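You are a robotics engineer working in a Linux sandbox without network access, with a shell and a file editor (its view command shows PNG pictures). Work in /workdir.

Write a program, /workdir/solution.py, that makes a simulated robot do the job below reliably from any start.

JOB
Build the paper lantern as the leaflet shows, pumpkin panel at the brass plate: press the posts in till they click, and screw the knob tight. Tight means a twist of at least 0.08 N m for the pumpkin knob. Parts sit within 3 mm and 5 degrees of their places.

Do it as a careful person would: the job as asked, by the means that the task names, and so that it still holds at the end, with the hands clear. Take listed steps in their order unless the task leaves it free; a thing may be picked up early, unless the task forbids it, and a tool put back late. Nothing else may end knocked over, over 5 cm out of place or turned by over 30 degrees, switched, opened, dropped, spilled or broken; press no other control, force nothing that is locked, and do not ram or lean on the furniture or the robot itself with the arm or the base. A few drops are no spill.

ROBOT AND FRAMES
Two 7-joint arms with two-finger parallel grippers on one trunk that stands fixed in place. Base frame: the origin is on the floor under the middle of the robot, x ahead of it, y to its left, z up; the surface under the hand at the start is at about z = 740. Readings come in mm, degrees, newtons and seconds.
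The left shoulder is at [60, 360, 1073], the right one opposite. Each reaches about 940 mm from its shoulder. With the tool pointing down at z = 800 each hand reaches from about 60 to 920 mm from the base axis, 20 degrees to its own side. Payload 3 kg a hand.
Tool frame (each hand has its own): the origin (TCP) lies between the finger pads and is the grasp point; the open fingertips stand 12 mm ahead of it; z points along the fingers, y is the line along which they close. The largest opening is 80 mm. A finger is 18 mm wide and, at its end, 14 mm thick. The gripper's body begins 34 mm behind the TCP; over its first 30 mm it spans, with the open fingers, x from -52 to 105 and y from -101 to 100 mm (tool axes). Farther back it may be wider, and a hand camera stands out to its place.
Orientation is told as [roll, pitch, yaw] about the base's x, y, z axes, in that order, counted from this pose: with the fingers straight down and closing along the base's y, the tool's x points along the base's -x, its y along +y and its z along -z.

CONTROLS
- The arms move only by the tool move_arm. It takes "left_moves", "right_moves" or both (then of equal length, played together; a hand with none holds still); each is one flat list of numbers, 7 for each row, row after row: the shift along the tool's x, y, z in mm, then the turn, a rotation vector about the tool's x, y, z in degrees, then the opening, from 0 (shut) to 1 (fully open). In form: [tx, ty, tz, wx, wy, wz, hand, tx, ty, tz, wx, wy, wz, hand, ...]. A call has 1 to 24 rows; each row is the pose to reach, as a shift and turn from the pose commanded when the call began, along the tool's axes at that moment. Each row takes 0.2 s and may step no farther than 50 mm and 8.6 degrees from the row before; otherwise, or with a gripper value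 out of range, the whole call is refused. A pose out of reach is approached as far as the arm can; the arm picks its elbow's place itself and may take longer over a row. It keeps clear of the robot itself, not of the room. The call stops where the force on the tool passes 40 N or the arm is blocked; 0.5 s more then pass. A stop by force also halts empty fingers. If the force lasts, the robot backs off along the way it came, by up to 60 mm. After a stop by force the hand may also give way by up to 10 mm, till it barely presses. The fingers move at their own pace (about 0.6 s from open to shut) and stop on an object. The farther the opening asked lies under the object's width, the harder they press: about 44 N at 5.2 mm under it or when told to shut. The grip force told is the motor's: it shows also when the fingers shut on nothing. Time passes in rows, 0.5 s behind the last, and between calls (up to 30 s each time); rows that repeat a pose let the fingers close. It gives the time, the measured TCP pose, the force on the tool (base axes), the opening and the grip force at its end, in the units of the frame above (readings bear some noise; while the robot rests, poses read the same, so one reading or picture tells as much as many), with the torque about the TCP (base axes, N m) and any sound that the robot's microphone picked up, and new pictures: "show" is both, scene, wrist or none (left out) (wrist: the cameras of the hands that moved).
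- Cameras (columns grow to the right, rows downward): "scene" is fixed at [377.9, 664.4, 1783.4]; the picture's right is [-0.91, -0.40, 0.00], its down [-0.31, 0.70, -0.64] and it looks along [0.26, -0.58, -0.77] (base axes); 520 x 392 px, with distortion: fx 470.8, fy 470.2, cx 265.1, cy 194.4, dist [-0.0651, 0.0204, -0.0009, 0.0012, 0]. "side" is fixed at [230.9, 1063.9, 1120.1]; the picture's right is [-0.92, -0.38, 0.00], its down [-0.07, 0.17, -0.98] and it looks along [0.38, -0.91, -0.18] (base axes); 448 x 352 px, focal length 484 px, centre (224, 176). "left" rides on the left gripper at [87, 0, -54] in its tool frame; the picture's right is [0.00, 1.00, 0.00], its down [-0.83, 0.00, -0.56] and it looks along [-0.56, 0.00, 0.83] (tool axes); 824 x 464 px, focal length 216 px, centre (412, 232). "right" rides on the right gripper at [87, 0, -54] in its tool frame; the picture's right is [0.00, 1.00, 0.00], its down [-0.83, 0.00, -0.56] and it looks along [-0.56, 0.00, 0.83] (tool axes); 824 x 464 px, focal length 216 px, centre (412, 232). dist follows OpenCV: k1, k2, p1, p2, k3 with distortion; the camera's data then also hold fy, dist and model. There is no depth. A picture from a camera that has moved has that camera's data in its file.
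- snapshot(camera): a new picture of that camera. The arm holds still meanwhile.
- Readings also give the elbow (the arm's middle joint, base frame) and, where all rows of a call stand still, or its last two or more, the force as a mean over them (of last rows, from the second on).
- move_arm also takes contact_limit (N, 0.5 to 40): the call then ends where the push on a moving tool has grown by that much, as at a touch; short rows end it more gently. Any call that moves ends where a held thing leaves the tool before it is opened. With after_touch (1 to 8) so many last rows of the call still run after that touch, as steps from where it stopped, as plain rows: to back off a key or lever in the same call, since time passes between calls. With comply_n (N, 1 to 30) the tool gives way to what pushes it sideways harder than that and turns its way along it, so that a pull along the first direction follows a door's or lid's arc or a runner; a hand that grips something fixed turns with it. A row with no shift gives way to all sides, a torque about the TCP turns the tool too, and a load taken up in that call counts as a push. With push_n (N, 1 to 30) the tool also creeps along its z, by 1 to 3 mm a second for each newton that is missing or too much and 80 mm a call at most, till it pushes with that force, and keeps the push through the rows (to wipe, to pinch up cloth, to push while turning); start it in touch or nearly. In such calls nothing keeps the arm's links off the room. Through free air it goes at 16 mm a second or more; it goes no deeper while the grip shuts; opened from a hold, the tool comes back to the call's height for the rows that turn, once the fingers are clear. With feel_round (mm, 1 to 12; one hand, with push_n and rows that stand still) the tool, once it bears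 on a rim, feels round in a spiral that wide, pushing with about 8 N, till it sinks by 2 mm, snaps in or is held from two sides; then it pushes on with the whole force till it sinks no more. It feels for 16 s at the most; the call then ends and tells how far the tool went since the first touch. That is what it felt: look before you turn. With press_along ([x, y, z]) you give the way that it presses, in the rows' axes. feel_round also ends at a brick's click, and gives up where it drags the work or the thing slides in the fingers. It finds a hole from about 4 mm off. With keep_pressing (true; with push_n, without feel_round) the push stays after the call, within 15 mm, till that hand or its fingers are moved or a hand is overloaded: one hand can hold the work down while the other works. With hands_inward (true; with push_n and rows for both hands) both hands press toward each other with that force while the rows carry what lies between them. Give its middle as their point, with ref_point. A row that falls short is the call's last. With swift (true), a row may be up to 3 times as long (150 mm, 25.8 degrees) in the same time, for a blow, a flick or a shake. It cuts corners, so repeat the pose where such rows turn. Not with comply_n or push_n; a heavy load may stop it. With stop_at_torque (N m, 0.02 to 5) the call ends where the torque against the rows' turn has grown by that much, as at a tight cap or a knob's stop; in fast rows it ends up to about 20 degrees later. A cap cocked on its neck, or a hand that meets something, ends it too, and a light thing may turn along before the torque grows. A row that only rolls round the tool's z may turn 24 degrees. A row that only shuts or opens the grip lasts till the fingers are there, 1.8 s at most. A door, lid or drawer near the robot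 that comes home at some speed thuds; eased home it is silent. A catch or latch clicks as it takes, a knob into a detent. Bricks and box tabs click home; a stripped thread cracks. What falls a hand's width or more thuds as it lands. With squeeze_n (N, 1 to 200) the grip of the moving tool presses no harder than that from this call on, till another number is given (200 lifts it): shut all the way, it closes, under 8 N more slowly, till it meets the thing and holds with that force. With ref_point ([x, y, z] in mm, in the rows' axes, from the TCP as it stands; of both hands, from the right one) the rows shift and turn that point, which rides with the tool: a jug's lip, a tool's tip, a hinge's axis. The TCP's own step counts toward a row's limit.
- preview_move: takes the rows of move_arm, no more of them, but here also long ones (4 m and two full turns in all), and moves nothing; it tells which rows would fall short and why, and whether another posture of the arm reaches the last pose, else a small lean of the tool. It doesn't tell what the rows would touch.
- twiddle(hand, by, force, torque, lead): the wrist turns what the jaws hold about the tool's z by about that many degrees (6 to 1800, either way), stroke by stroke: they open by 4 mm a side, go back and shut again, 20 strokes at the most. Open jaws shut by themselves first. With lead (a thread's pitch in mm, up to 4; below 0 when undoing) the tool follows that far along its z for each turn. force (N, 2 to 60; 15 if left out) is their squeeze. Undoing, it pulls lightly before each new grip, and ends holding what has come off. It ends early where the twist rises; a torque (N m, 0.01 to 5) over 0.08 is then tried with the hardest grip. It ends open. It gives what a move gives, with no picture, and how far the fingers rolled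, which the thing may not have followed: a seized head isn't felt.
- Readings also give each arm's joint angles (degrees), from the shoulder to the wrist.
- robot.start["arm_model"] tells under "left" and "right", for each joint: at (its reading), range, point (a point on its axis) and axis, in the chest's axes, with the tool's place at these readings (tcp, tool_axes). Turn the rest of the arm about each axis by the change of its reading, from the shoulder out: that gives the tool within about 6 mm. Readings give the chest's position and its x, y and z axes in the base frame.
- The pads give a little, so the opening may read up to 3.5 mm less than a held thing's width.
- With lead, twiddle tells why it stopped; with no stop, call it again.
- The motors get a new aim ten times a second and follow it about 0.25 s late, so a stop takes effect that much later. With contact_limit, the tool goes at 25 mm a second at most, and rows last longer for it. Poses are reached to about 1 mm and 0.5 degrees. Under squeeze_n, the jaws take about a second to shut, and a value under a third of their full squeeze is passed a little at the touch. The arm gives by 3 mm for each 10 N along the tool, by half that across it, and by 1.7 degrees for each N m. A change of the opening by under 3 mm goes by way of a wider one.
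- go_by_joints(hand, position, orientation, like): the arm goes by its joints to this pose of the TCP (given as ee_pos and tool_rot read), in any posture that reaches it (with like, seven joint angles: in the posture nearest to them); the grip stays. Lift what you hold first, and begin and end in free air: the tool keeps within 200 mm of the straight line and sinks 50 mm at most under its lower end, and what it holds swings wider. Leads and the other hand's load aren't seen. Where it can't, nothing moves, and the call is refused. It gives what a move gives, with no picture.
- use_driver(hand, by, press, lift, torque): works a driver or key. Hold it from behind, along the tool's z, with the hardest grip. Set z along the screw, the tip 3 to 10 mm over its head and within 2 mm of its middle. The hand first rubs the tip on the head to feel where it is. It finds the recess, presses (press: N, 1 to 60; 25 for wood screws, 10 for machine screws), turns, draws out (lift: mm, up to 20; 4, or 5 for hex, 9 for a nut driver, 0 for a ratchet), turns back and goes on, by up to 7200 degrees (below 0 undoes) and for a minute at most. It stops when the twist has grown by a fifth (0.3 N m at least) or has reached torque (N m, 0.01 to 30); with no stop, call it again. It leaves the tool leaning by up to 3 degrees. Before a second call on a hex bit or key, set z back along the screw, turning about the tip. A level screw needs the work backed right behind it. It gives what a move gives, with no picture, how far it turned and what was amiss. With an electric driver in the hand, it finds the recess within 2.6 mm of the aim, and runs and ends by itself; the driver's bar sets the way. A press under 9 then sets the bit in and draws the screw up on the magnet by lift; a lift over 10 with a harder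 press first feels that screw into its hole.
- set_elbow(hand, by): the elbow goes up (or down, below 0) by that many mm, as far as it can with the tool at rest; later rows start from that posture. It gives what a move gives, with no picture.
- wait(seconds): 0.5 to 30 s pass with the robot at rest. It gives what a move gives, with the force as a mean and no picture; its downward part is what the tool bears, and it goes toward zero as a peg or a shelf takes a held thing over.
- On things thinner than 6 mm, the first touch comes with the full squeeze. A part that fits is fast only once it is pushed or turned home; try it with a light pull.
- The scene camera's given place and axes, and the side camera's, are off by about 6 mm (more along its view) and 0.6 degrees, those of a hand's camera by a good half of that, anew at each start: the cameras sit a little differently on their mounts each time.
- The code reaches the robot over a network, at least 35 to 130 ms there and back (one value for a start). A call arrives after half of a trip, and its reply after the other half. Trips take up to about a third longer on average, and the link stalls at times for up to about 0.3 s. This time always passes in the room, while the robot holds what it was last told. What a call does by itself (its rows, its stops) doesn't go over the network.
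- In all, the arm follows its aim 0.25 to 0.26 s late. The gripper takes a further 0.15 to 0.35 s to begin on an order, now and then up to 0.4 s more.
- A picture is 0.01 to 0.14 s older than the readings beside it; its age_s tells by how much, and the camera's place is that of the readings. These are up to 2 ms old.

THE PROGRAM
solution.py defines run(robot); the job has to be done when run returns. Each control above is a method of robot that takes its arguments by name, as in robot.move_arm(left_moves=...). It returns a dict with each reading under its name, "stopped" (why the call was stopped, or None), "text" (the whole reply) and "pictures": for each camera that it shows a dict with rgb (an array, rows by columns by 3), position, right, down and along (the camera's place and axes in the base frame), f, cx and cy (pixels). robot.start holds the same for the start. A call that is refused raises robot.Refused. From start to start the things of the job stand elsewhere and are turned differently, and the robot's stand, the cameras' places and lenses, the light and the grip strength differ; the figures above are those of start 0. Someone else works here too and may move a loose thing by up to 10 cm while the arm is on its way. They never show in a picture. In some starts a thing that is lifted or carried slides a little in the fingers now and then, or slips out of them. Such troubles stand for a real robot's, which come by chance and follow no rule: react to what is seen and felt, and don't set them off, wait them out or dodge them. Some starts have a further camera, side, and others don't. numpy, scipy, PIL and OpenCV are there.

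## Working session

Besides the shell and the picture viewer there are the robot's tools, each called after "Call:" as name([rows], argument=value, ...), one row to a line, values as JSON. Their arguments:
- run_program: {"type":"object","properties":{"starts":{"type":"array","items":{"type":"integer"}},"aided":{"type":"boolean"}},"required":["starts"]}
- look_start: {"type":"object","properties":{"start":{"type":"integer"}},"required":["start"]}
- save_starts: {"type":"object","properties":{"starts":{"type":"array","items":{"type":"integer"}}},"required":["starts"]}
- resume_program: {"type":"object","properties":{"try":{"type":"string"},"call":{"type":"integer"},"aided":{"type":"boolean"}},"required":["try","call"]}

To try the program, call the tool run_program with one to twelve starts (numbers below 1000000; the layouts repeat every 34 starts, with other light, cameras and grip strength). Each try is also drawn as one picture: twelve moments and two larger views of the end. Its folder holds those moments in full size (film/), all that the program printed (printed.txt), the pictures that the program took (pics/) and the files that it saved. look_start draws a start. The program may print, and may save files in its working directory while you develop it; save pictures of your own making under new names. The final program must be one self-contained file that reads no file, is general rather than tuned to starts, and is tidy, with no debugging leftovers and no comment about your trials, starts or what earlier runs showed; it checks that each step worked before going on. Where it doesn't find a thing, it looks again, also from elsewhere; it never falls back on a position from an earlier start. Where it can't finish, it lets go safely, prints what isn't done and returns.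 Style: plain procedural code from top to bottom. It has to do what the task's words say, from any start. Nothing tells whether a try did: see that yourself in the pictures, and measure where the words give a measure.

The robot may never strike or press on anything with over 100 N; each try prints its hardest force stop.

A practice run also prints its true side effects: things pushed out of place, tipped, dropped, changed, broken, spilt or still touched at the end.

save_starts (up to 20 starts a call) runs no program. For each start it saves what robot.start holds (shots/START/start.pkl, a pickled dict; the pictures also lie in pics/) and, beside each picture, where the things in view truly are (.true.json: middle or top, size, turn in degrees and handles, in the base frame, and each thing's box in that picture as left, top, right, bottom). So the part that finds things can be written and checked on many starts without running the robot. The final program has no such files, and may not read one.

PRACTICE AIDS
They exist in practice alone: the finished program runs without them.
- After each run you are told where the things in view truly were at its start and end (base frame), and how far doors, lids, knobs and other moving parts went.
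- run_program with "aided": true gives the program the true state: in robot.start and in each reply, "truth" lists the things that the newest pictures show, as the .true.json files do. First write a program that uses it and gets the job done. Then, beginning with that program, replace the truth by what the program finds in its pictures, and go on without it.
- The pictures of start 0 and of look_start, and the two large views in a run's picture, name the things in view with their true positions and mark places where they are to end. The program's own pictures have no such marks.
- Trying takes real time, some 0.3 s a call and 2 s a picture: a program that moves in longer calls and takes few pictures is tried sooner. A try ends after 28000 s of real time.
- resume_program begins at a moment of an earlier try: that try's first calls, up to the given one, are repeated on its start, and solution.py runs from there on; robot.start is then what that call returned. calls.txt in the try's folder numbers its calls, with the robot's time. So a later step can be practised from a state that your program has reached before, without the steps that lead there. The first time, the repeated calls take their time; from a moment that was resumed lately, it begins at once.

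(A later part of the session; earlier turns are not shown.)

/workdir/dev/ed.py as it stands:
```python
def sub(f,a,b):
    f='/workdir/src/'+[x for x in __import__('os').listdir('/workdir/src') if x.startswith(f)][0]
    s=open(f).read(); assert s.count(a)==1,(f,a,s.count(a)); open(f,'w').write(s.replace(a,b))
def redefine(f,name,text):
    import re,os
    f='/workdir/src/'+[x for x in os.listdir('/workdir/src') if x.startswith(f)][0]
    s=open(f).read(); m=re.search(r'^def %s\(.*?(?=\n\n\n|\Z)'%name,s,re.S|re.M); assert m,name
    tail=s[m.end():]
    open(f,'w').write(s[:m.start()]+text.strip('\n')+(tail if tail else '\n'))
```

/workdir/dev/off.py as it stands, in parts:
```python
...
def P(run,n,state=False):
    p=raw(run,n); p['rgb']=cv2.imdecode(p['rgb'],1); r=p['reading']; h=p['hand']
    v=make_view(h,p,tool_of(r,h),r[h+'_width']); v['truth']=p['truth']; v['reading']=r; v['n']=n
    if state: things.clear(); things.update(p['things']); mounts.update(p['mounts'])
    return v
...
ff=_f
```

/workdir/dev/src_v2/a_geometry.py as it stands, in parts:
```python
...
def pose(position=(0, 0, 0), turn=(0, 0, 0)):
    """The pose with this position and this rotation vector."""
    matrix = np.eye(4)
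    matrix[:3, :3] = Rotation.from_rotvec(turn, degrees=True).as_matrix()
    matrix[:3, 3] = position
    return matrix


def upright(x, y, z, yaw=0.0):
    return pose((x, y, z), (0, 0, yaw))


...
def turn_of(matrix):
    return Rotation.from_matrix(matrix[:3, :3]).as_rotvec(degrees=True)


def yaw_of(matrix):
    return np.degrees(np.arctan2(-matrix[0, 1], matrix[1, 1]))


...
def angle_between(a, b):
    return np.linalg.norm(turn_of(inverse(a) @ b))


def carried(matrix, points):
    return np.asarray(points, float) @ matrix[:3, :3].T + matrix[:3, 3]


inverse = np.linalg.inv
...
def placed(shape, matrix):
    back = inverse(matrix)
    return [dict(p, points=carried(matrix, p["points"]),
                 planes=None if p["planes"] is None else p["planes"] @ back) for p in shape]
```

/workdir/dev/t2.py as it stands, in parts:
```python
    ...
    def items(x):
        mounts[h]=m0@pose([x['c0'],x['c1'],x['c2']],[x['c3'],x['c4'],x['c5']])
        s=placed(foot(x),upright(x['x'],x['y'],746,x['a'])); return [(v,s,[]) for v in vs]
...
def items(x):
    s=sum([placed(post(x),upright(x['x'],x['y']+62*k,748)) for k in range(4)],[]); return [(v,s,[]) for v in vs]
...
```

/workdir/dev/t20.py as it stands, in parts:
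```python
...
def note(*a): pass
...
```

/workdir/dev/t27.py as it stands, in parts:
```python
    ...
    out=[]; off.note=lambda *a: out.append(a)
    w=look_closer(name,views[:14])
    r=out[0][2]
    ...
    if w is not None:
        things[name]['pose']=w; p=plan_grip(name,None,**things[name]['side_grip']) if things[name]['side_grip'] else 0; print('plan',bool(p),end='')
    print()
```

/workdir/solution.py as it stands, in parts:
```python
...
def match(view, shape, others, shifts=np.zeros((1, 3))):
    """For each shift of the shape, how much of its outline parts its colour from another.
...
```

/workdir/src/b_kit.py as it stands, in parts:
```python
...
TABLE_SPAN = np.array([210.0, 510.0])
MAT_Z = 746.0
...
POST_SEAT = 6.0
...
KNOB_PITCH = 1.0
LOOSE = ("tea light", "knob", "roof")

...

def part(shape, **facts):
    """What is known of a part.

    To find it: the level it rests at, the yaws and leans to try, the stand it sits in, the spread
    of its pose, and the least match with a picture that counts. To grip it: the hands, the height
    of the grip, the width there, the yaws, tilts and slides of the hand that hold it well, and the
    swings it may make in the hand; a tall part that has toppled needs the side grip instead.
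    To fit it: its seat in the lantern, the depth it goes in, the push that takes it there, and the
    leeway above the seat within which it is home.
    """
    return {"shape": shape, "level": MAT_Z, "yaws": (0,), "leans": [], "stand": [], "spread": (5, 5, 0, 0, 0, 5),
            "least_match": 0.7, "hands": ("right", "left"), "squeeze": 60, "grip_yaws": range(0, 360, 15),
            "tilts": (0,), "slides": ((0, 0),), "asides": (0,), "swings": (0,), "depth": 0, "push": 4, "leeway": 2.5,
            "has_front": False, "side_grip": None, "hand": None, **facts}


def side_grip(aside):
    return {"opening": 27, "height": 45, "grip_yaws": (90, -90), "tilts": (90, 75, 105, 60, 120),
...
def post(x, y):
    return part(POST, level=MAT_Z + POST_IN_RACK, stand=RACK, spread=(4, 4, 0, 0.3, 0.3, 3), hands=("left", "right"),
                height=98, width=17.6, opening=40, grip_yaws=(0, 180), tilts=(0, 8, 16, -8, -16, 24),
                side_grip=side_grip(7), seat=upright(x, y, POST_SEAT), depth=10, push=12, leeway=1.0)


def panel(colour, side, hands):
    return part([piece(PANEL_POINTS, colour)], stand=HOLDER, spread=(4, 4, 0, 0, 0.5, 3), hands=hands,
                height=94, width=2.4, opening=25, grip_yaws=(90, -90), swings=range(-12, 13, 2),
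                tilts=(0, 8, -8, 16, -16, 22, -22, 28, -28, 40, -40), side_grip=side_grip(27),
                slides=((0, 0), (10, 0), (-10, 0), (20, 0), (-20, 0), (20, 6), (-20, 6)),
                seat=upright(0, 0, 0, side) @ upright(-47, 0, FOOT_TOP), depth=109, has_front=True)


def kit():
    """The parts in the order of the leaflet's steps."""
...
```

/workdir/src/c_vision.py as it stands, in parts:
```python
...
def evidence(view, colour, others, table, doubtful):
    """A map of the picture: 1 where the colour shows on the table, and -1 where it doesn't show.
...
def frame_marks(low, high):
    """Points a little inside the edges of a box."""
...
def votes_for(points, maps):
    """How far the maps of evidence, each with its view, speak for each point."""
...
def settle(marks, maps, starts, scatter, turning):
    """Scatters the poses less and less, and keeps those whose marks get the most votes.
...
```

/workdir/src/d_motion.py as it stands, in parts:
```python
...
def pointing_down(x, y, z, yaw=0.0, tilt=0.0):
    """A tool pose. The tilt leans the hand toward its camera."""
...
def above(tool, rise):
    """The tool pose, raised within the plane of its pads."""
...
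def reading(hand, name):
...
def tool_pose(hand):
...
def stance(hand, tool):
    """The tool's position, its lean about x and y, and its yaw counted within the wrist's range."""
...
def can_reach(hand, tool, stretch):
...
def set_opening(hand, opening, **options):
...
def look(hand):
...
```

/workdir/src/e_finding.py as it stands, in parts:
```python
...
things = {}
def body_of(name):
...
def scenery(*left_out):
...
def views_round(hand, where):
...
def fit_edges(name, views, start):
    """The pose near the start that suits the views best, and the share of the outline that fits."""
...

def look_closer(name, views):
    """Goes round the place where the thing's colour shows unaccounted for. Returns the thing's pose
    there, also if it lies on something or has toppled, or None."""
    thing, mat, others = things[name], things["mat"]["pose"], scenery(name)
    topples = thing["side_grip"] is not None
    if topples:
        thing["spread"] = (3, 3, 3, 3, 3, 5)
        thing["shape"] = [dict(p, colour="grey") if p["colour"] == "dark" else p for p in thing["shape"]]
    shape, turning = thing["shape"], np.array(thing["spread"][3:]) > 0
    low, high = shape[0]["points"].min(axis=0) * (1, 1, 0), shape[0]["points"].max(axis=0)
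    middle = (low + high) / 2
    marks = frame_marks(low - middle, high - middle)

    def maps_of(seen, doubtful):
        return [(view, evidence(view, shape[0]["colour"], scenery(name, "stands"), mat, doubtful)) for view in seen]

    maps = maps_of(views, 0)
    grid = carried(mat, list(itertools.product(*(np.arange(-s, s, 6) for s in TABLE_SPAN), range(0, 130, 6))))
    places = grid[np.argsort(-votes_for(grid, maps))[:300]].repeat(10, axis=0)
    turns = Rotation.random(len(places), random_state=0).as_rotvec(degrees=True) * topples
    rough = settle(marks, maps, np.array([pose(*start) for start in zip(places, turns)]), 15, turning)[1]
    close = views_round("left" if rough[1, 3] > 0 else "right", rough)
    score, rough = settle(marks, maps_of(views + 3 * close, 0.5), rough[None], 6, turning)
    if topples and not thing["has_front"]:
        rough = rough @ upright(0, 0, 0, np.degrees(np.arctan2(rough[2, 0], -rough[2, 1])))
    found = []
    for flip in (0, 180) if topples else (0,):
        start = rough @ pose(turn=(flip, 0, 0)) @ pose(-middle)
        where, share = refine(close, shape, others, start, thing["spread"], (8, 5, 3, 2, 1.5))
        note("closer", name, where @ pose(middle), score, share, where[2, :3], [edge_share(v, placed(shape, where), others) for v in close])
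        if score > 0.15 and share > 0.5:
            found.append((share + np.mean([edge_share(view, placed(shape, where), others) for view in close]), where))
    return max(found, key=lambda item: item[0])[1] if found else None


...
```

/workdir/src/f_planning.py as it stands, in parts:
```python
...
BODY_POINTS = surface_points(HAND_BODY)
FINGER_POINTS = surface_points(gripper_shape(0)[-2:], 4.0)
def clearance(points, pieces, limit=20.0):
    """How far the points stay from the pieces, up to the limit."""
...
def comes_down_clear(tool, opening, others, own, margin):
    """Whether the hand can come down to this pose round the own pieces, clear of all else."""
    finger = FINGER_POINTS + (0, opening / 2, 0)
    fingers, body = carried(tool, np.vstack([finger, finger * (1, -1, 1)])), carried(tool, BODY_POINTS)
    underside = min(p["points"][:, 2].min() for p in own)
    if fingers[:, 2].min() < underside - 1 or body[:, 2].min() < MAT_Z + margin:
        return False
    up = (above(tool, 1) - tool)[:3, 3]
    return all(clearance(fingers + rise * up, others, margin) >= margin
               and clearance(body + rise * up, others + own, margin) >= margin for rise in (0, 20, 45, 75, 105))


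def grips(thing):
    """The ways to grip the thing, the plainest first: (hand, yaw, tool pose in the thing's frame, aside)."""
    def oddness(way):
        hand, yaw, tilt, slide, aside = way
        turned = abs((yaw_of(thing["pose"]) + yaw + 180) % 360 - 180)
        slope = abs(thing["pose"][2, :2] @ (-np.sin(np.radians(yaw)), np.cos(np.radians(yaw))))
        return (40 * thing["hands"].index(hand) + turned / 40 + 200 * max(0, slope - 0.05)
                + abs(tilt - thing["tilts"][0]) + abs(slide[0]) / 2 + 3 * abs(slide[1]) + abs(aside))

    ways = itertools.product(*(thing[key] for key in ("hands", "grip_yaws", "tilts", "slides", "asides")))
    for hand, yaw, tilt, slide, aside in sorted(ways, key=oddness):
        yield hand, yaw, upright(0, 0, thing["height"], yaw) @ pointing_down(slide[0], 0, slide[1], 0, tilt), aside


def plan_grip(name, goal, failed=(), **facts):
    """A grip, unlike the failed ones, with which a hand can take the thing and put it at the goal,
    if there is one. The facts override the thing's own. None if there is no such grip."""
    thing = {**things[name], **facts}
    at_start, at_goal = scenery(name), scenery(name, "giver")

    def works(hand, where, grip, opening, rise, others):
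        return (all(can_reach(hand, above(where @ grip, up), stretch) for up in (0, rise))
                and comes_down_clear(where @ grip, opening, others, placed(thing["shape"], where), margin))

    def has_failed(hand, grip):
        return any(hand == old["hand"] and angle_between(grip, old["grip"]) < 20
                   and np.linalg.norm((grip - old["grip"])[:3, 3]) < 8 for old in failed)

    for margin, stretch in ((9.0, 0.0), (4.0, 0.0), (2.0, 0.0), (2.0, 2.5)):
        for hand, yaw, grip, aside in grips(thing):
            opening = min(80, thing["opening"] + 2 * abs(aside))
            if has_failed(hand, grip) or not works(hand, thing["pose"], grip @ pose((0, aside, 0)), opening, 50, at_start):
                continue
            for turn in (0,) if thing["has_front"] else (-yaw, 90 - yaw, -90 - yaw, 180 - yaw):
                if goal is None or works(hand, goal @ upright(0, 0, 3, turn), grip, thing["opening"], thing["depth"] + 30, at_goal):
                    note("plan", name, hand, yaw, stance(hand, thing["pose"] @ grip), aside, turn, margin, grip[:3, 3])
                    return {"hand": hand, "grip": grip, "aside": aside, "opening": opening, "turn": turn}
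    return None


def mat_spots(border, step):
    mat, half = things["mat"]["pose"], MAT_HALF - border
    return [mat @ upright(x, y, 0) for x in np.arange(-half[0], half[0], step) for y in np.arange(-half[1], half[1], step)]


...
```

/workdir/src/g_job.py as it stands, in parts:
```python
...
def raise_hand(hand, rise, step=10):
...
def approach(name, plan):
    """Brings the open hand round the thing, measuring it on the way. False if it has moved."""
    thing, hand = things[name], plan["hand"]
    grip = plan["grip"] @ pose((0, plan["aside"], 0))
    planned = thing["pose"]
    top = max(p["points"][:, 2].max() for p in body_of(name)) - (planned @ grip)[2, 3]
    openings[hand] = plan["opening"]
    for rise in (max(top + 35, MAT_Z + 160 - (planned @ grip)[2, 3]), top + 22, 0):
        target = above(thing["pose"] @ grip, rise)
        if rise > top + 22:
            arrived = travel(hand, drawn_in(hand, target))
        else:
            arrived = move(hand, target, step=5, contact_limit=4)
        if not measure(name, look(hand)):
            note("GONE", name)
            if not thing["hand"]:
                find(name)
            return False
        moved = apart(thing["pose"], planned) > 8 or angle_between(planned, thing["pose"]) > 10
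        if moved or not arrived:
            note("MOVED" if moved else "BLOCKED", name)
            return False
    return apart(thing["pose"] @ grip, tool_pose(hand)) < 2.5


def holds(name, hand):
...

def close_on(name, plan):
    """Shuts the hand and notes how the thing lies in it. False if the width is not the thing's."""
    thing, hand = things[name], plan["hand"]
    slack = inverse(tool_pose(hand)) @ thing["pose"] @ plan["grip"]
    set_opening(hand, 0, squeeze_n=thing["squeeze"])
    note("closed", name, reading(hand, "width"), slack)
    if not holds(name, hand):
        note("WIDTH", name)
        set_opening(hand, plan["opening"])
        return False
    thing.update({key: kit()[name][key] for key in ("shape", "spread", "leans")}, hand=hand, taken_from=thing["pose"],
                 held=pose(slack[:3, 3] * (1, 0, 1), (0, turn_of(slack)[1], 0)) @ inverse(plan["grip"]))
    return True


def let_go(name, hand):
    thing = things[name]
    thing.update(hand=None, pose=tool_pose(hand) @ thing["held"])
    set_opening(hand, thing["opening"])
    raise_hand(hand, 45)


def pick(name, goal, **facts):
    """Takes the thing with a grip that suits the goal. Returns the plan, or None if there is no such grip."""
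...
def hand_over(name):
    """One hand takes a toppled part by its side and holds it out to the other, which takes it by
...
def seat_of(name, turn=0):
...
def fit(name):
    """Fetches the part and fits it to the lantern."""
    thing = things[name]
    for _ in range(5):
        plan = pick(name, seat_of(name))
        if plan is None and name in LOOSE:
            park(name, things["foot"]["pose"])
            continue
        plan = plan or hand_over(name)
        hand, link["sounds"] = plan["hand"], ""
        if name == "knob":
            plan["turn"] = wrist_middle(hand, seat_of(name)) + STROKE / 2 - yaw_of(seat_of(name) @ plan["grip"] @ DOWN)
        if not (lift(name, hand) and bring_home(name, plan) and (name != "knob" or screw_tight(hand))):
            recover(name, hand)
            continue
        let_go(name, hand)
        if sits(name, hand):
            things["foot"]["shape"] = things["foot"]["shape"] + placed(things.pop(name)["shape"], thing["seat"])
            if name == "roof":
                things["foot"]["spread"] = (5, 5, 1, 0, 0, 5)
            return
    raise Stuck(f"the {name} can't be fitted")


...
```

View /tmp/a.png

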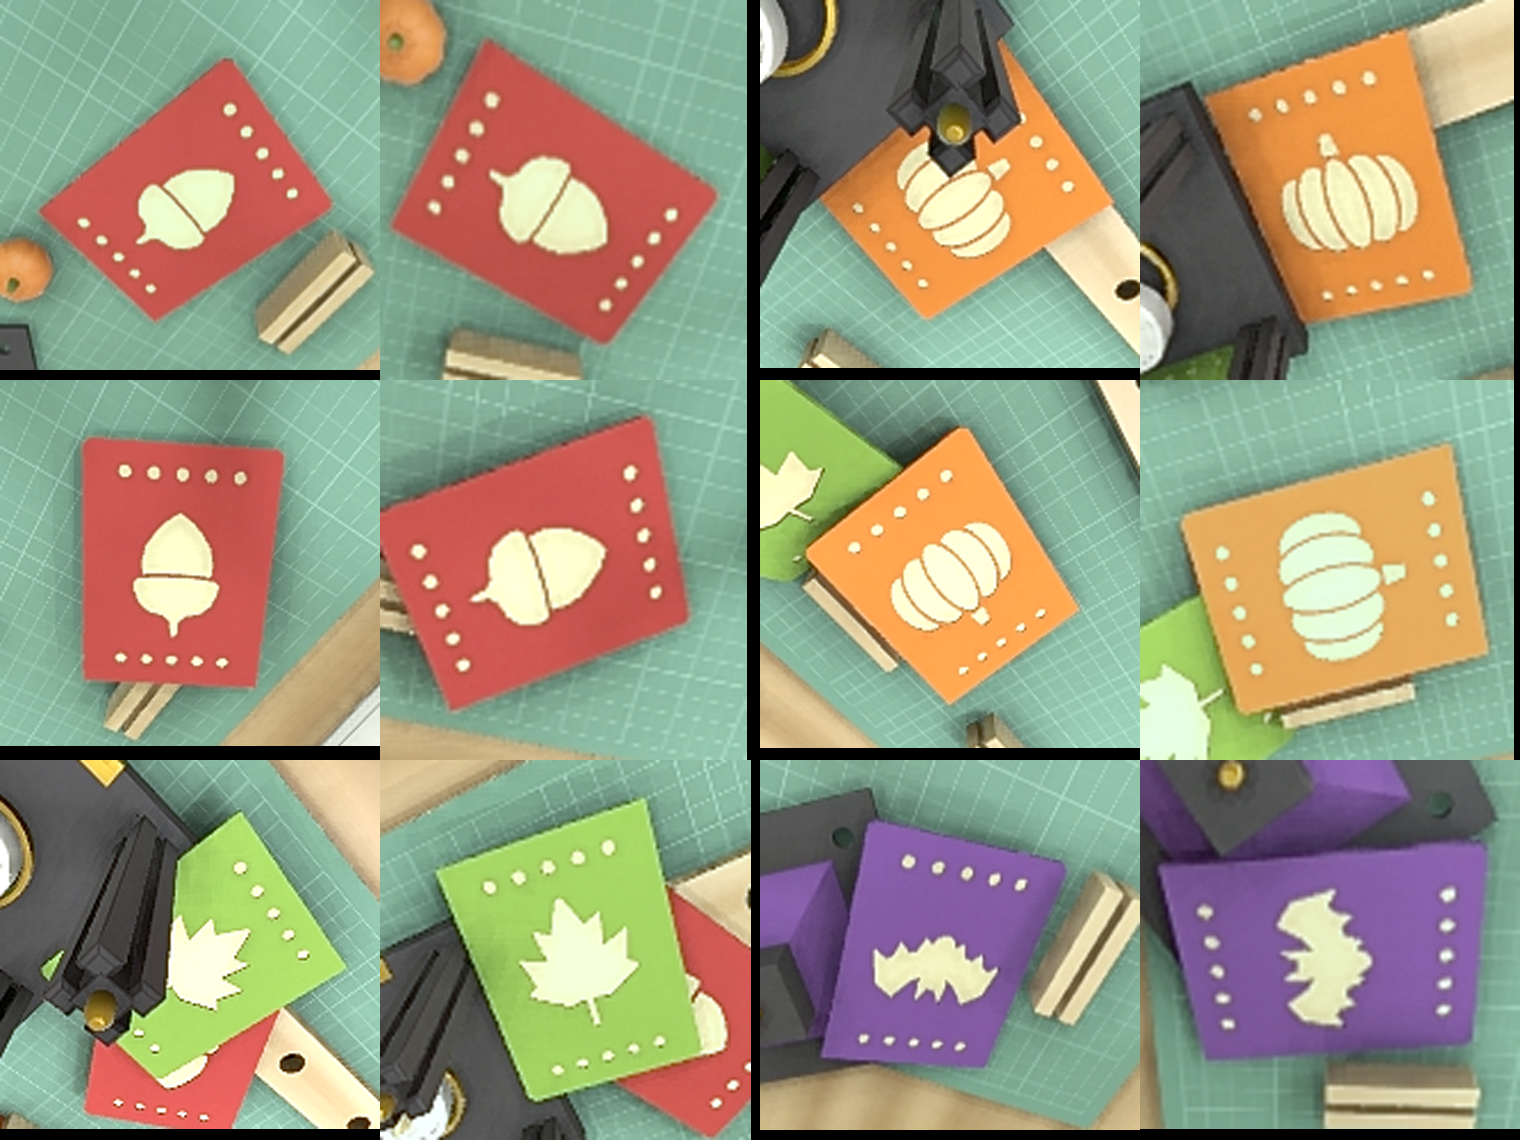

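```bash
cd /workdir/dev && cat > t28.py <<'E'
import off
from off import *
off.note=lambda *a:None
import collections
def why(name,th,n=400):
    rows=[]
    for hand,yaw,grip,aside in grips(th):
        op=min(80,th['opening']+2*abs(aside))
        T=th['pose']@grip@pose((0,aside,0))
        if T[2,2]>0 or not can_reach(hand,T,2): continue
        finger=FINGER_POINTS+(0,op/2,0); fingers,body=carried(T,np.vstack([finger,finger*(1,-1,1)])),carried(T,BODY_POINTS)
        up=(above(T,1)-T)[:3,3]
        cl={}
        for k in things:
            if 'pose' in things[k] and k!=name:
                for lab,pts in (('f',fingers),('b',body)):
                    c=min(clearance(pts+r*up,body_of(k)) for r in (0,20,45,75,105))
                    if c<6: cl[k+':'+lab]=round(float(c),1)
        cl['ground']=round(float(min(body[:,2].min()-MAT_Z,fingers[:,2].min()-min(p['points'][:,2].min() for p in placed(th['shape'],th['pose']))+3)),1)
        rows.append((min(cl.values()),hand,yaw,ff(stance(hand,T)),grip[:3,3],aside,cl))
    rows.sort(key=lambda r:-r[0])
    for r in rows[:4]: print('  ',*r)
if __name__=='__main__':
  for run,n,name,w,facts in (((25,14),111,'leaf panel',pose((767.4,91.4,793.2),(28.7,19.8,-107.8))@pose((0,0,-54)),{}),((25,14),132,'bat panel',pose((720.9,-58.2,799.9),(-5.6,-5.6,-95.4))@pose((0,0,-54)),{}),((25,14),177,'knob',upright(730.5,-80.9,747.1),dict(tilts=(0,12,-12,20,-20,30,-30,40,-40),asides=(0,),hands=('right',)))):
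    P(run,n,state=True); things[name]['pose']=w; print(name); why(name,{**things[name],**facts})
    print('  free',bool(plan_grip(name,None,**facts)),'seat',bool(plan_grip(name,seat_of(name),**facts)))
E
python t28.py; grep -n "TRUE p49 batt\|TRUE p5[0-9] batt" ../runs/025_start27/log.txt; sed -n 704,708p ../runs/025_start9/calls.txt | cut -c1-250
```

```text
leaf panel
   -2.9 left -90 [ 741.65   79.87  827.9    30.63   -2.64 -198.52] [  0. -20.  94.] 0 {'foot:f': -1.5, 'foot:b': -2.9, 'ground': 59.4}
   -2.9 right -90 [741.65  79.87 827.9   30.63  -2.64 161.48] [  0. -20.  94.] 0 {'foot:f': -1.5, 'foot:b': -2.9, 'ground': 59.4}
   -2.9 right -90 [740.6   77.08 833.11  33.01   5.39 163.63] [  0. -20. 100.] 0 {'foot:f': -1.5, 'foot:b': -2.9, 'ground': 62.2}
   -3.6 left -90 [ 740.6    77.08  833.11   30.63   -2.64 -198.52] [  0. -20. 100.] 0 {'foot:f': -1.5, 'foot:b': -3.6, 'ground': 64.6}
  free False seat False
bat panel
   0.2 right 90 [701.26 -50.65 845.44  -8.39 -15.64  -4.54] [ -0. -20. 100.] 0 {'foot:b': 0.2, 'ground': 84.8}
   0.2 left 90 [701.26 -50.65 845.44  -8.39 -15.64  -4.54] [ -0. -20. 100.] 0 {'foot:b': 0.2, 'ground': 84.8}
   0.0 right 90 [701.26 -50.65 845.44  -7.75  -7.65  -5.04] [ -0. -20. 100.] 0 {'foot:b': 0.0, 'ground': 85.7}
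   0.0 right -90 [701.26 -50.65 845.44  -7.75  -7.65 174.96] [  0. -20. 100.] 0 {'foot:b': 0.0, 'ground': 85.7}
  free False seat False
knob
   -1.5 right 90 [730.5 -80.9 762.6  30.   -0.   90. ] [ 0.   0.  15.5] 0 {'foot:b': 0.1, 'bat panel:f': -1.5, 'bat panel:b': -1.5, 'ground': 2.0}
   -1.8 right 75 [730.5  -80.9  762.6   28.98  -7.76  75.  ] [ 0.   0.  15.5] 0 {'foot:f': -0.4, 'foot:b': -1.8, 'bat panel:f': -1.5, 'bat panel:b': -1.3, 'ground': 2.0}
   -1.9 right 90 [730.5 -80.9 762.6  12.   -0.   90. ] [ 0.   0.  15.5] 0 {'foot:b': -1.9, 'bat panel:f': 0.1, 'bat panel:b': -1.4, 'ground': 3.3}
   -2.0 right 75 [730.5  -80.9  762.6   11.59  -3.11  75.  ] [ 0.   0.  15.5] 0 {'foot:f': 2.1, 'foot:b': -2.0, 'bat panel:f': -1.4, 'bat panel:b': -1.4, 'ground': 3.3}
  free False seat False
314:      TRUE p49 battery tea light (737.0, 7.0, 786.0) 12.0 0
704 1161.0 s snapshot
705 1163.2 s move_arm
706 1164.8 s move_arm
707 1167.0 s move_arm
708 1170.5 s move_arm
```

```bash
cd /workdir/dev && python - <<'E'
from ed import *
redefine('e_','look_closer','''
def look_closer(name, views):
    """Goes round the place where the thing's colour shows unaccounted for. Returns the thing's pose
    there, also if it lies on something or has toppled, or None."""
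    thing, mat = things[name], things["mat"]["pose"]
    topples = thing["side_grip"] is not None
    if topples:
        thing["spread"] = (3, 3, 3, 3, 3, 5)
        thing["shape"] = [dict(p, colour="grey") if p["colour"] == "dark" else p for p in thing["shape"]]
    main, turning = thing["shape"][0], np.array([topples, topples, 1])
    low, high = main["points"].min(axis=0) * (1, 1, 0), main["points"].max(axis=0)
    middle = (low + high) / 2
    marks = frame_marks(low - middle, high - middle)

    def maps_of(seen, doubtful):
        return [(view, evidence(view, main["colour"], scenery(name, "stands"), mat, doubtful)) for view in seen]

    maps = maps_of(views, 0)
    grid = carried(mat, list(itertools.product(*(np.arange(-s, s, 6) for s in TABLE_SPAN), range(0, 160, 6))))
    places = grid[np.argsort(-votes_for(grid, maps))[:300]].repeat(10, axis=0)
    turns = Rotation.random(len(places), random_state=0).as_rotvec(degrees=True) * turning
    rough = settle(marks, maps, np.array([pose(*start) for start in zip(places, turns)]), 15, turning)[1]
    close = views_round("left" if rough[1, 3] > 0 else "right", rough)
    score, rough = settle(marks, maps_of(views + 3 * close, 0.5), rough[None], 6, turning)
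    if name.startswith("post"):
        rough = rough @ upright(0, 0, 0, np.degrees(np.arctan2(rough[2, 0], -rough[2, 1])))
    starts = [rough @ pose(turn=(flip, 0, 0)) @ pose(-middle) for flip in ((0, 180) if topples else (0,))]
    fits = [fit_edges(name, close, start) for start in starts]
    for where, share in fits: note("closer", name, where @ pose(middle), score, share, where[2, :3], [0])
    where, share = max(fits, key=lambda item: item[1])
    return where if score > 0.15 and share > 0.5 else None
''')
E
sed -i "s/p=plan_grip(name,None,\*\*things\[name\]\['side_grip'\]) if things\[name\]\['side_grip'\] else 0; print('plan',bool(p),end='')/pass/" t27.py
(python t27.py 0.5 "[23,24]" > /tmp/o1 & python t27.py 0.5 "[25]" > /tmp/o2; wait); cat /tmp/o1; echo; cat /tmp/o2 | sed 's/np\.//g'
```

```text
23 0 post 1 TRUE None GOT (array([618., 149., 758.]), 99) score 0.73 [[0.62 0.00] [0.93 0.00]] 
23 10 post 1 TRUE None GOT (array([740., -88., 765.]), 100) score 0.67 [[0.58 0.00] [0.33 0.00]] 
23 3 post 1 TRUE None GOT (array([789., -52., 755.]), 90) score 0.66 [[0.92 0.00] [0.59 0.00]] 
23 5 post 1 TRUE None GOT (array([623.,  99., 759.]), 100) score 0.74 [[0.61 0.00] [0.91 0.00]] 
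24 0 post 1 TRUE ([616.0, 157.0, 756.0], 98) GOT (array([616., 157., 756.]), 98) score 0.73 [[0.62 0.00] [0.92 0.00]] 
24 0 post 3 TRUE ([682.0, 121.0, 769.0], 88) GOT (array([682., 121., 769.]), 87) score 0.74 [[0.70 0.00] [0.98 0.00]] 
24 0 post 4 TRUE ([684.0, 164.0, 767.0], 90) GOT (array([684., 164., 767.]), 90) score 0.81 [[0.62 0.00] [0.97 0.00]] 
24 10 post 1 TRUE ([766.0, -121.0, 770.0], 90) GOT (array([ 765., -122.,  769.]), 91) score 0.69 [[0.42 0.00] [0.66 0.00]] 
24 3 post 1 TRUE ([728.0, 29.0, 755.0], 90) GOT (array([728.,  29., 756.]), 90) score 0.66 [[0.84 0.00] [0.68 0.00]] 
24 5 post 1 TRUE ([685.0, -87.0, 770.0], 106) GOT (array([685., -87., 770.]), 106) score 0.62 [[0.92 0.00] [0.51 0.00]] 

25 12 acorn panel TRUE ([726.0, 113.0, 757.0], 83) GOT (array([718., 108., 758.]), 83) score 0.80 [[0.98 0.00] [0.92 0.00]] 
25 12 leaf panel TRUE ([686.0, 82.0, 763.0], 90) GOT (array([677.,  84., 762.]), 90) score 0.76 [[0.97 0.00] [0.92 0.00]] 
25 12 bat panel TRUE ([793.0, -243.0, 800.0], 0) GOT (array([ 793., -243.,  810.]), 0) score 0.54 [[0.89 0.00] [1.00 0.00]] 
25 12 pumpkin panel TRUE ([625.0, 101.0, 762.0], 86) GOT (array([628., 110., 763.]), 87) score 0.64 [[0.98 0.00] [0.93 0.00]] 
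25 14 acorn panel TRUE ([763.0, -83.0, 800.0], 6) GOT (array([762., -83., 810.]), 6) score 0.53 [[0.90 0.00] [0.94 0.00]] 
25 14 leaf panel TRUE ([768.0, 91.0, 794.0], 30) GOT (array([766.,  87., 802.]), 30) score 0.53 [[0.95 0.00] [0.93 0.00]] 
25 14 bat panel TRUE ([721.0, -58.0, 800.0], 7) GOT (array([721., -57., 810.]), 7) score 0.64 [[0.87 0.00] [0.97 0.00]] 
25 14 pumpkin panel TRUE ([749.0, 175.0, 762.0], 95) GOT (array([750., 185., 762.]), 95) score 0.50 [[0.99 0.00] [0.94 0.00]] 
25 27 tea light TRUE ([737.0, 7.0, 786.0], 0) GOT (array([736.,   7., 832.]), 0) score 0.33 [[0.99 0.00]] 
25 27 acorn panel TRUE ([772.0, -175.0, 747.0], 90) GOT (array([ 769., -184.,  747.]), 90) score 0.83 [[0.95 0.00] [1.00 0.00]] 
25 27 leaf panel TRUE ([760.0, 143.0, 793.0], 83) GOT (array([750., 143., 795.]), 83) score 0.79 [[0.88 0.00] [0.96 0.00]] 
25 27 leaf panel TRUE ([760.0, 143.0, 793.0], 83) GOT (array([750., 143., 795.]), 83) score 0.80 [[0.91 0.00] [0.98 0.00]] 
25 27 leaf panel TRUE ([760.0, 143.0, 793.0], 83) GOT (array([750., 143., 795.]), 83) score 0.79 [[0.96 0.00] [0.89 0.00]] 
25 27 bat panel TRUE ([790.0, -335.0, 757.0], 90) GOT (array([ 791., -345.,  757.]), 90) score 0.74 [[0.80 0.00] [0.84 0.00]] 
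25 27 pumpkin panel TRUE ([723.0, 116.0, 757.0], 90) GOT (array([713., 116., 757.]), 90) score 0.74 [[0.92 0.00] [1.00 0.00]] 
25 27 roof TRUE ([745.0, -256.0, 793.0], 17) GOT (array([ 752., -264.,  830.]), 16) score 0.36 [[0.95 0.00]] 
25 9 tea light TRUE ([686.0, -59.0, 780.0], 0) GOT (array([685., -58., 826.]), 1) score 0.23 [[0.87 0.00]] 
25 9 acorn panel TRUE ([772.0, -210.0, 760.0], 76) GOT (array([ 776., -218.,  763.]), 76) score 0.85 [[0.99 0.00] [0.94 0.00]] 
25 9 leaf panel TRUE ([733.0, 21.0, 797.0], 19) GOT (array([732.,  17., 807.]), 19) score 0.64 [[0.82 0.00] [0.93 0.00]] 
25 9 leaf panel TRUE ([805.0, 209.0, 769.0], 91) GOT (array([815., 209., 769.]), 91) score 0.82 [[0.98 0.00] [1.00 0.00]] 
25 9 bat panel TRUE ([785.0, -218.0, 767.0], 91) GOT (array([ 794., -213.,  767.]), 91) score 0.85 [[0.96 0.00] [1.00 0.00]] 
25 9 pumpkin panel TRUE ([678.0, -55.0, 791.0], 80) GOT (array([671., -62., 793.]), 80) score 0.67 [[0.96 0.00] [0.87 0.00]] 
25 9 roof TRUE ([703.0, -241.0, 771.0], 160) GOT False score 0.11 [[0.19 0.00]] 
25 9 knob TRUE ([691.0, -297.0, 760.0], 0) GOT False score 0.25 [[0.48 0.00]] 
```

```bash
cd /workdir && cat > dev/final.py <<'E'
import glob,re,ast,sys
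text=''.join(open(f).read() for f in sorted(glob.glob('/workdir/src/[a-z]_*.py')))
text=''.join(l for l in text.splitlines(True) if not re.match(r'\s*(for .*: |if .*: )?note\(',l))
assert 'note(' not in text
tree=ast.parse(text)
for i,l in enumerate(text.split('\n'),1):
    if len(l)>120: print('long',i,len(l),l.strip()[:60])
loads={n.id for n in ast.walk(tree) if isinstance(n,ast.Name) and isinstance(n.ctx,ast.Load)}
for n in tree.body:
    names=[n.name] if isinstance(n,(ast.FunctionDef,ast.ClassDef)) else [t.id for t in ast.walk(n) if isinstance(t,ast.Name) and isinstance(t.ctx,ast.Store)] if isinstance(n,ast.Assign) else [a.asname or a.name for a in n.names] if isinstance(n,(ast.Import,ast.ImportFrom)) else []
    for x in names:
        if x not in loads and x!='run': print('unused global',x)
    if isinstance(n,ast.FunctionDef):
        st={t.id for t in ast.walk(n) if isinstance(t,ast.Name) and isinstance(t.ctx,ast.Store)}|{a.arg for a in ast.walk(n) if isinstance(a,ast.arg)}
        ld={t.id for t in ast.walk(n) if isinstance(t,ast.Name) and isinstance(t.ctx,ast.Load)}
        if st-ld-{'_'}: print('unused local',n.name,st-ld-{'_'})
        top={m.name for m in tree.body if isinstance(m,ast.FunctionDef)}
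        if st&top: print('shadows',n.name,st&top)
out=sys.argv[1] if len(sys.argv)>1 else '/workdir/solution.py'
open(out,'w').write(text); print(out,text.count('\n'),'lines')
E
python dev/final.py /tmp/final.py
```

```text
long 422 122 ((project(view, carried(where, points), view["tool"] @ befor
long 603 121 count = int(np.ceil(max(np.linalg.norm(end[:3] - start[:3]) 
long 654 121 if apart(aims[hand], pose(RESTS[hand])) > 5 and travel(hand,
long 684 121 return [look_from(hand, things["mat"]["pose"] @ pointing_dow
long 699 123 fits += [refine(views, shape, others, start @ lean, thing["s
long 775 122 where = best_pose(name, [view], upright(*thing["pose"][:2, 3
long 920 123 if has_failed(hand, grip) or not works(hand, thing["pose"], 
long 923 132 if goal is None or works(hand, goal @ upright(0, 0, 3, turn)
long 930 123 return [mat @ upright(x, y, 0) for x in np.arange(-half[0], 
long 945 130 reach = min(spare_reach("left", spot @ pointing_down(47, 0, 
long 1088 121 leans=[inverse(thing["held"]) @ pose(turn=(0, swing, 0)) @ t
shadows outlines {'part'}
shadows refine {'calibrate'}
shadows play {'part'}
unused local calibrate {'share'}
/tmp/final.py 1342 lines
```

```bash
cd /workdir && rm -rf dev/src_v3 && cp -r src dev/src_v3 && cd dev && python - <<'E'
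from ed import *
redefine('b_','part','''
def part(shape, **facts):
    """What is known of a part.

    To find it: the level it rests at, the yaws and leans to try, the stand it sits in, the spread
    of its pose, and the least match with a picture that counts.
    To grip it: the hands, the height of the grip, the width there, the yaws, tilts, slides and
    asides of the hand that hold it well, and the swings it may make in the hand. A tall part that
    has toppled needs its top grip or its side grip, which override these.
    To fit it: its seat in the lantern, the depth it goes in, the push that takes it there, and the
    leeway above the seat within which it is home.
    """
    return {"shape": shape, "level": MAT_Z, "yaws": (0,), "leans": [], "stand": [], "spread": (5, 5, 0, 0, 0, 5),
            "least_match": 0.7, "hands": ("right", "left"), "squeeze": 60, "grip_yaws": range(0, 360, 15),
            "tilts": (0,), "slides": ((0, 0),), "asides": (0,), "scoops": (0,), "swings": (0,), "depth": 0, "push": 4,
            "leeway": 2.5, "has_front": False, "top_grip": {}, "side_grip": {}, "hand": None, **facts}
''')
redefine('b_','side_grip','''
def edge_grip(height, tilt, slides):
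    """A grip with the fingertips on a panel's edge. If it lies too flat for that, they scoop it up."""
    return {"opening": 13, "height": height, "tilts": (tilt,), "slides": slides,
            "scoops": (0, 20, -20, 35, -35, 45, -45, 55, -55, 62, -62, 68, -68, 74, -74)}
''')
sub('b_','''                side_grip=side_grip(7), seat=upright(x, y, POST_SEAT), depth=10, push=12, leeway=1.0)''','''                side_grip={"opening": 27, "height": 45, "grip_yaws": (90, -90), "tilts": (90, 75, 105, 60, 120),
                           "slides": [(-7, rise) for rise in (0, 15, -15, -30)]},
                seat=upright(x, y, POST_SEAT), depth=10, push=12, leeway=1.0)''')
sub('b_',''' 40, -40), side_grip=side_grip(27),
                slides=((0, 0), (10, 0), (-10, 0), (20, 0), (-20, 0), (20, 6), (-20, 6)),
''',''' 40, -40),
                slides=((0, 0), (10, 0), (-10, 0), (20, 0), (-20, 0), (20, 6), (-20, 6)),
                top_grip=edge_grip(108 + TIP_DEPTH, 0, [(x, 0) for x in (0, 12, -12, 24, -24, 32, -32)]),
                side_grip=edge_grip(45, 90, [(-41 - TIP_DEPTH, z) for z in (0, 10, -10, 20, -20, -32)]),
''')
sub('b_','''LOOSE = (''','''# How far ahead of the TCP the fingertips hold a panel's edge.
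TIP_DEPTH = 4.0
LOOSE = (''')
sub('e_','''topples = thing["side_grip"] is not None''','''topples = bool(thing["side_grip"])''')
sub('f_','''    if fingers[:, 2].min() < underside - 1 or''','''    if fingers[:, 2].min() < min(underside - 1, MAT_Z + 1) or''')
redefine('f_','grips','''
def grips(thing):
    """The ways to grip the thing, the plainest first. The grip is the tool's pose in the thing's
    frame once it is held; the offset leads from there to the pose at which the fingers shut."""
    def oddness(way):
        hand, yaw, tilt, slide, aside, scoop = way
        turned = abs((yaw_of(thing["pose"]) + yaw + 180) % 360 - 180)
        slope = abs(thing["pose"][2, :2] @ (-np.sin(np.radians(yaw)), np.cos(np.radians(yaw))))
        return (40 * thing["hands"].index(hand) + turned / 40 + 200 * max(0, slope - 0.05) + abs(scoop)
                + abs(tilt - thing["tilts"][0]) + abs(slide[0]) / 2 + 3 * abs(slide[1]) + abs(aside))

    ways = itertools.product(*(thing[key] for key in ("hands", "grip_yaws", "tilts", "slides", "asides", "scoops")))
    for hand, yaw, tilt, slide, aside, scoop in sorted(ways, key=oddness):
        aside += 6 * np.tan(np.radians(scoop))
        yield {"hand": hand, "yaw": yaw, "scoop": scoop, "opening": min(80, thing["opening"] + 2 * abs(aside)),
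               "grip": upright(0, 0, thing["height"], yaw) @ pointing_down(slide[0], 0, slide[1], 0, tilt),
               "offset": pose((0, 0, TIP_DEPTH), (scoop, 0, 0)) @ pose((0, aside, -TIP_DEPTH))}
''')
redefine('f_','plan_grip','''
def plan_grip(name, goal, failed=(), **facts):
    """A grip, unlike the failed ones, with which a hand can take the thing and put it at the goal,
    if there is one. The facts override the thing's own. None if there is no such grip."""
    thing = {**things[name], **facts}
    at_start, at_goal = scenery(name), scenery(name, "giver")

    def works(where, tool, opening, rise, others):
        return (all(can_reach(plan["hand"], above(tool, up), stretch) for up in (0, rise))
                and comes_down_clear(tool, opening, others, placed(thing["shape"], where), margin))

    def is_like(old):
        return (plan["hand"] == old["hand"] and angle_between(plan["grip"], old["grip"]) < 20
                and np.linalg.norm((plan["grip"] - old["grip"])[:3, 3]) < 8)

    for margin, stretch in ((9.0, 0.0), (4.0, 0.0), (2.0, 0.0), (2.0, 2.5)):
        for plan in grips(thing):
            tool = thing["pose"] @ plan["grip"] @ plan["offset"]
            if any(map(is_like, failed)) or not works(thing["pose"], tool, plan["opening"], 50, at_start):
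                continue
            if goal is None:
                note("plan", name, plan["hand"], plan["yaw"], stance(plan["hand"], tool), plan["scoop"], margin, plan["grip"][:3, 3])
                return plan
            for turn in (0,) if thing["has_front"] else np.array([0, 90, -90, 180]) - plan["yaw"]:
                where = goal @ upright(0, 0, 3, turn)
                if works(where, where @ plan["grip"], things[name]["opening"], thing["depth"] + 30, at_goal):
                    note("plan", name, plan["hand"], plan["yaw"], stance(plan["hand"], tool), round(plan["offset"][1, 3]), turn, margin, plan["grip"][:3, 3], plan["scoop"])
                    return dict(plan, turn=turn)
    return None
''')
sub('g_','''    grip = plan["grip"] @ pose((0, plan["aside"], 0))''','''    grip = plan["grip"] @ plan["offset"]''')
redefine('g_','close_on','''
def close_on(name, plan):
    """Shuts the hand and works out how the thing lies in it. False if the width is not the thing's.
    A panel that is scooped up swings in between the pads as they rise with a light squeeze."""
    thing, hand = things[name], plan["hand"]
    slack = inverse(tool_pose(hand)) @ thing["pose"] @ plan["grip"] @ plan["offset"]
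    if plan["scoop"]:
        set_opening(hand, 0, squeeze_n=5)
        note("pinched", reading(hand, "width"), reading(hand, "ft_force"), look(hand) and 0)
        raise_hand(hand, 110, step=4)
        note("scooped", reading(hand, "width"), reading(hand, "ft_force"), look(hand) and 0)
    set_opening(hand, 0, squeeze_n=thing["squeeze"])
    note("closed", name, reading(hand, "width"), slack)
    if not holds(name, hand):
        note("WIDTH", name)
        set_opening(hand, plan["opening"])
        return False
    held = pose(slack[:3, 3] * (1, 0, 1), (0, turn_of(slack)[1], 0)) @ inverse(plan["grip"])
    thing.update({key: kit()[name][key] for key in ("shape", "spread", "leans")},
                 hand=hand, held=held, taken_from=tool_pose(hand) @ held)
    return True
''')
sub('g_','''        plan = plan or hand_over(name)''','''        plan = plan or pick(name, seat_of(name), **thing["top_grip"]) or hand_over(name)''')
E
cat > t29.py <<'E'
import off
from off import *
import re,time
for d in sorted(glob.glob('/workdir/runs/025_*')):
    s=int(d.split('start')[1]); L_=open(d+'/log.txt').read(); best={}
    for m in re.finditer(r'p(\d+) closer (\w+ panel) <(.*?)\|(.*?)> [\d.]+ ([\d.]+)',L_):
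        k=(int(m[1]),m[2]); 
        if k not in best or float(m[5])>best[k][0]: best[k]=(float(m[5]),pose([float(x) for x in m[3].split()],[float(x) for x in m[4].split()])@pose((0,0,-54.05)))
    for (n,name),(sh,w) in best.items():
        P((25,s),n,state=True)
        for k in list(things):
            if k in kit() and k!='foot': things[k].update({a:b for a,b in kit()[k].items() if a not in('stand',)})
            if 'panel' in k and k!=name and 'pose' in things[k] and things[k]['pose'][2,2]<.99: del things[k]
        things[name]['pose']=w; print(s,n,name,w[2,:3]); t=time.time()
        p=plan_grip(name,seat_of(name)) or plan_grip(name,seat_of(name),**things[name]['top_grip']) or plan_grip(name,None,**things[name]['side_grip'])
        print('      ',bool(p),round(time.time()-t))
E
python t29.py
```

```text
12 81 acorn panel [0.99 0.07 0.12]
plan acorn panel right -90 [685.35 114.38 771.94   8.61  -5.62 -57.85] 10 0 4.00 [ -0.  24. 112.] 74
       True 1
12 102 leaf panel [ 1.   -0.01  0.  ]
plan leaf panel left -90 [ 717.82  101.26  771.52  -16.27    2.06 -186.2 ] 74 4.00 [-0. 45. 25.]
       True 1
12 123 bat panel [ 0. -0.  1.]
plan bat panel right -90 [ 793.13 -243.42  839.95    0.03   -0.09  -56.3 ] 0 0 9.00 [ 0.  0. 94.] 0
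       True 0
12 151 pumpkin panel [-0.91 -0.42  0.06]
plan pumpkin panel left -90 [632.26 141.33 772.86 -25.11 -17.32 -21.33] -9 0 9.00 [  0.   0. 112.] -68
       True 0
14 84 acorn panel [ 0.1  -0.    0.99]
plan acorn panel right 90 [747.74 -97.03 845.42  30.29 -26.62  57.81] 0 0 4.00 [ -0. -20. 100.] 0
       True 0
14 111 leaf panel [-0.5   0.    0.87]
       False 2
14 132 bat panel [0.12 0.01 0.99]
plan bat panel right 90 [720.91 -54.61 856.85  12.88  -1.58  -5.47] -3 0 9.00 [  0.   0. 112.] -20
       True 3
14 153 pumpkin panel [-0.97 -0.25 -0.09]
plan pumpkin panel left -90 [771.35 210.98 774.82 -21.59 -13.33  -3.44] -10 0 4.00 [  0. -24. 112.] -74
       True 0
27 87 acorn panel [ 1. -0. -0.]
       False 1
27 108 leaf panel [-0.   -0.99  0.12]
plan leaf panel left 90 [ 705.05  147.15  812.44  -29.87  -78.09 -198.3 ] -3 0 9.00 [ -0. -12. 112.] -20
       True 1
27 129 leaf panel [ 0.   -0.99  0.12]
plan leaf panel left 90 [ 704.91  147.01  812.05  -29.91  -78.09 -198.65] -3 0 9.00 [ -0. -12. 112.] -20
       True 1
27 150 leaf panel [-0.   -0.99  0.12]
plan leaf panel left 90 [ 705.02  147.17  812.26  -29.96  -78.1  -198.53] -3 0 9.00 [ -0. -12. 112.] -20
       True 1
27 180 bat panel [-0.97 -0.24 -0.  ]
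plan bat panel right 90 [ 759.77 -296.59  773.17    0.89   -8.36  -83.95] 68 4.00 [ -0. -45.  13.]
       True 1
27 201 pumpkin panel [0.98 0.21 0.01]
plan pumpkin panel left -90 [682.09 145.56 772.81  11.32 -22.03 -93.36] 9 0 2.00 [ -0.  32. 112.] 68
       True 1
9 85 acorn panel [-0.97  0.    0.24]
plan acorn panel right 90 [ 814.7  -238.61  780.18   18.61    9.89   28.57] 8 0 4.00 [  0.  24. 112.] 55
       True 0
9 106 leaf panel [-0.33 -0.    0.94]
plan leaf panel left 90 [709.81  15.78 835.07  11.28 -22.01 -24.84] 0 0 4.00 [ -0. -20.  94.] 0
       True 0
9 143 leaf panel [ 1.    0.   -0.01]
plan leaf panel left 90 [796.26 241.93 778.21 -28.05   1.    -0.51] -62 9.00 [ -0. -45.  45.]
       True 0
9 164 bat panel [-0.97 -0.23 -0.02]
plan bat panel right 90 [ 811.   -242.24  783.17   18.85   11.26   27.87] 55 4.00 [ -0. -45.  65.]
       True 0
9 185 pumpkin panel [ 0.86 -0.48  0.18]
plan pumpkin panel left -90 [621.28 -74.4  794.23  17.64 -47.25 -30.83] 6 0 2.00 [ -0.  24. 112.] 35
       True 1
```

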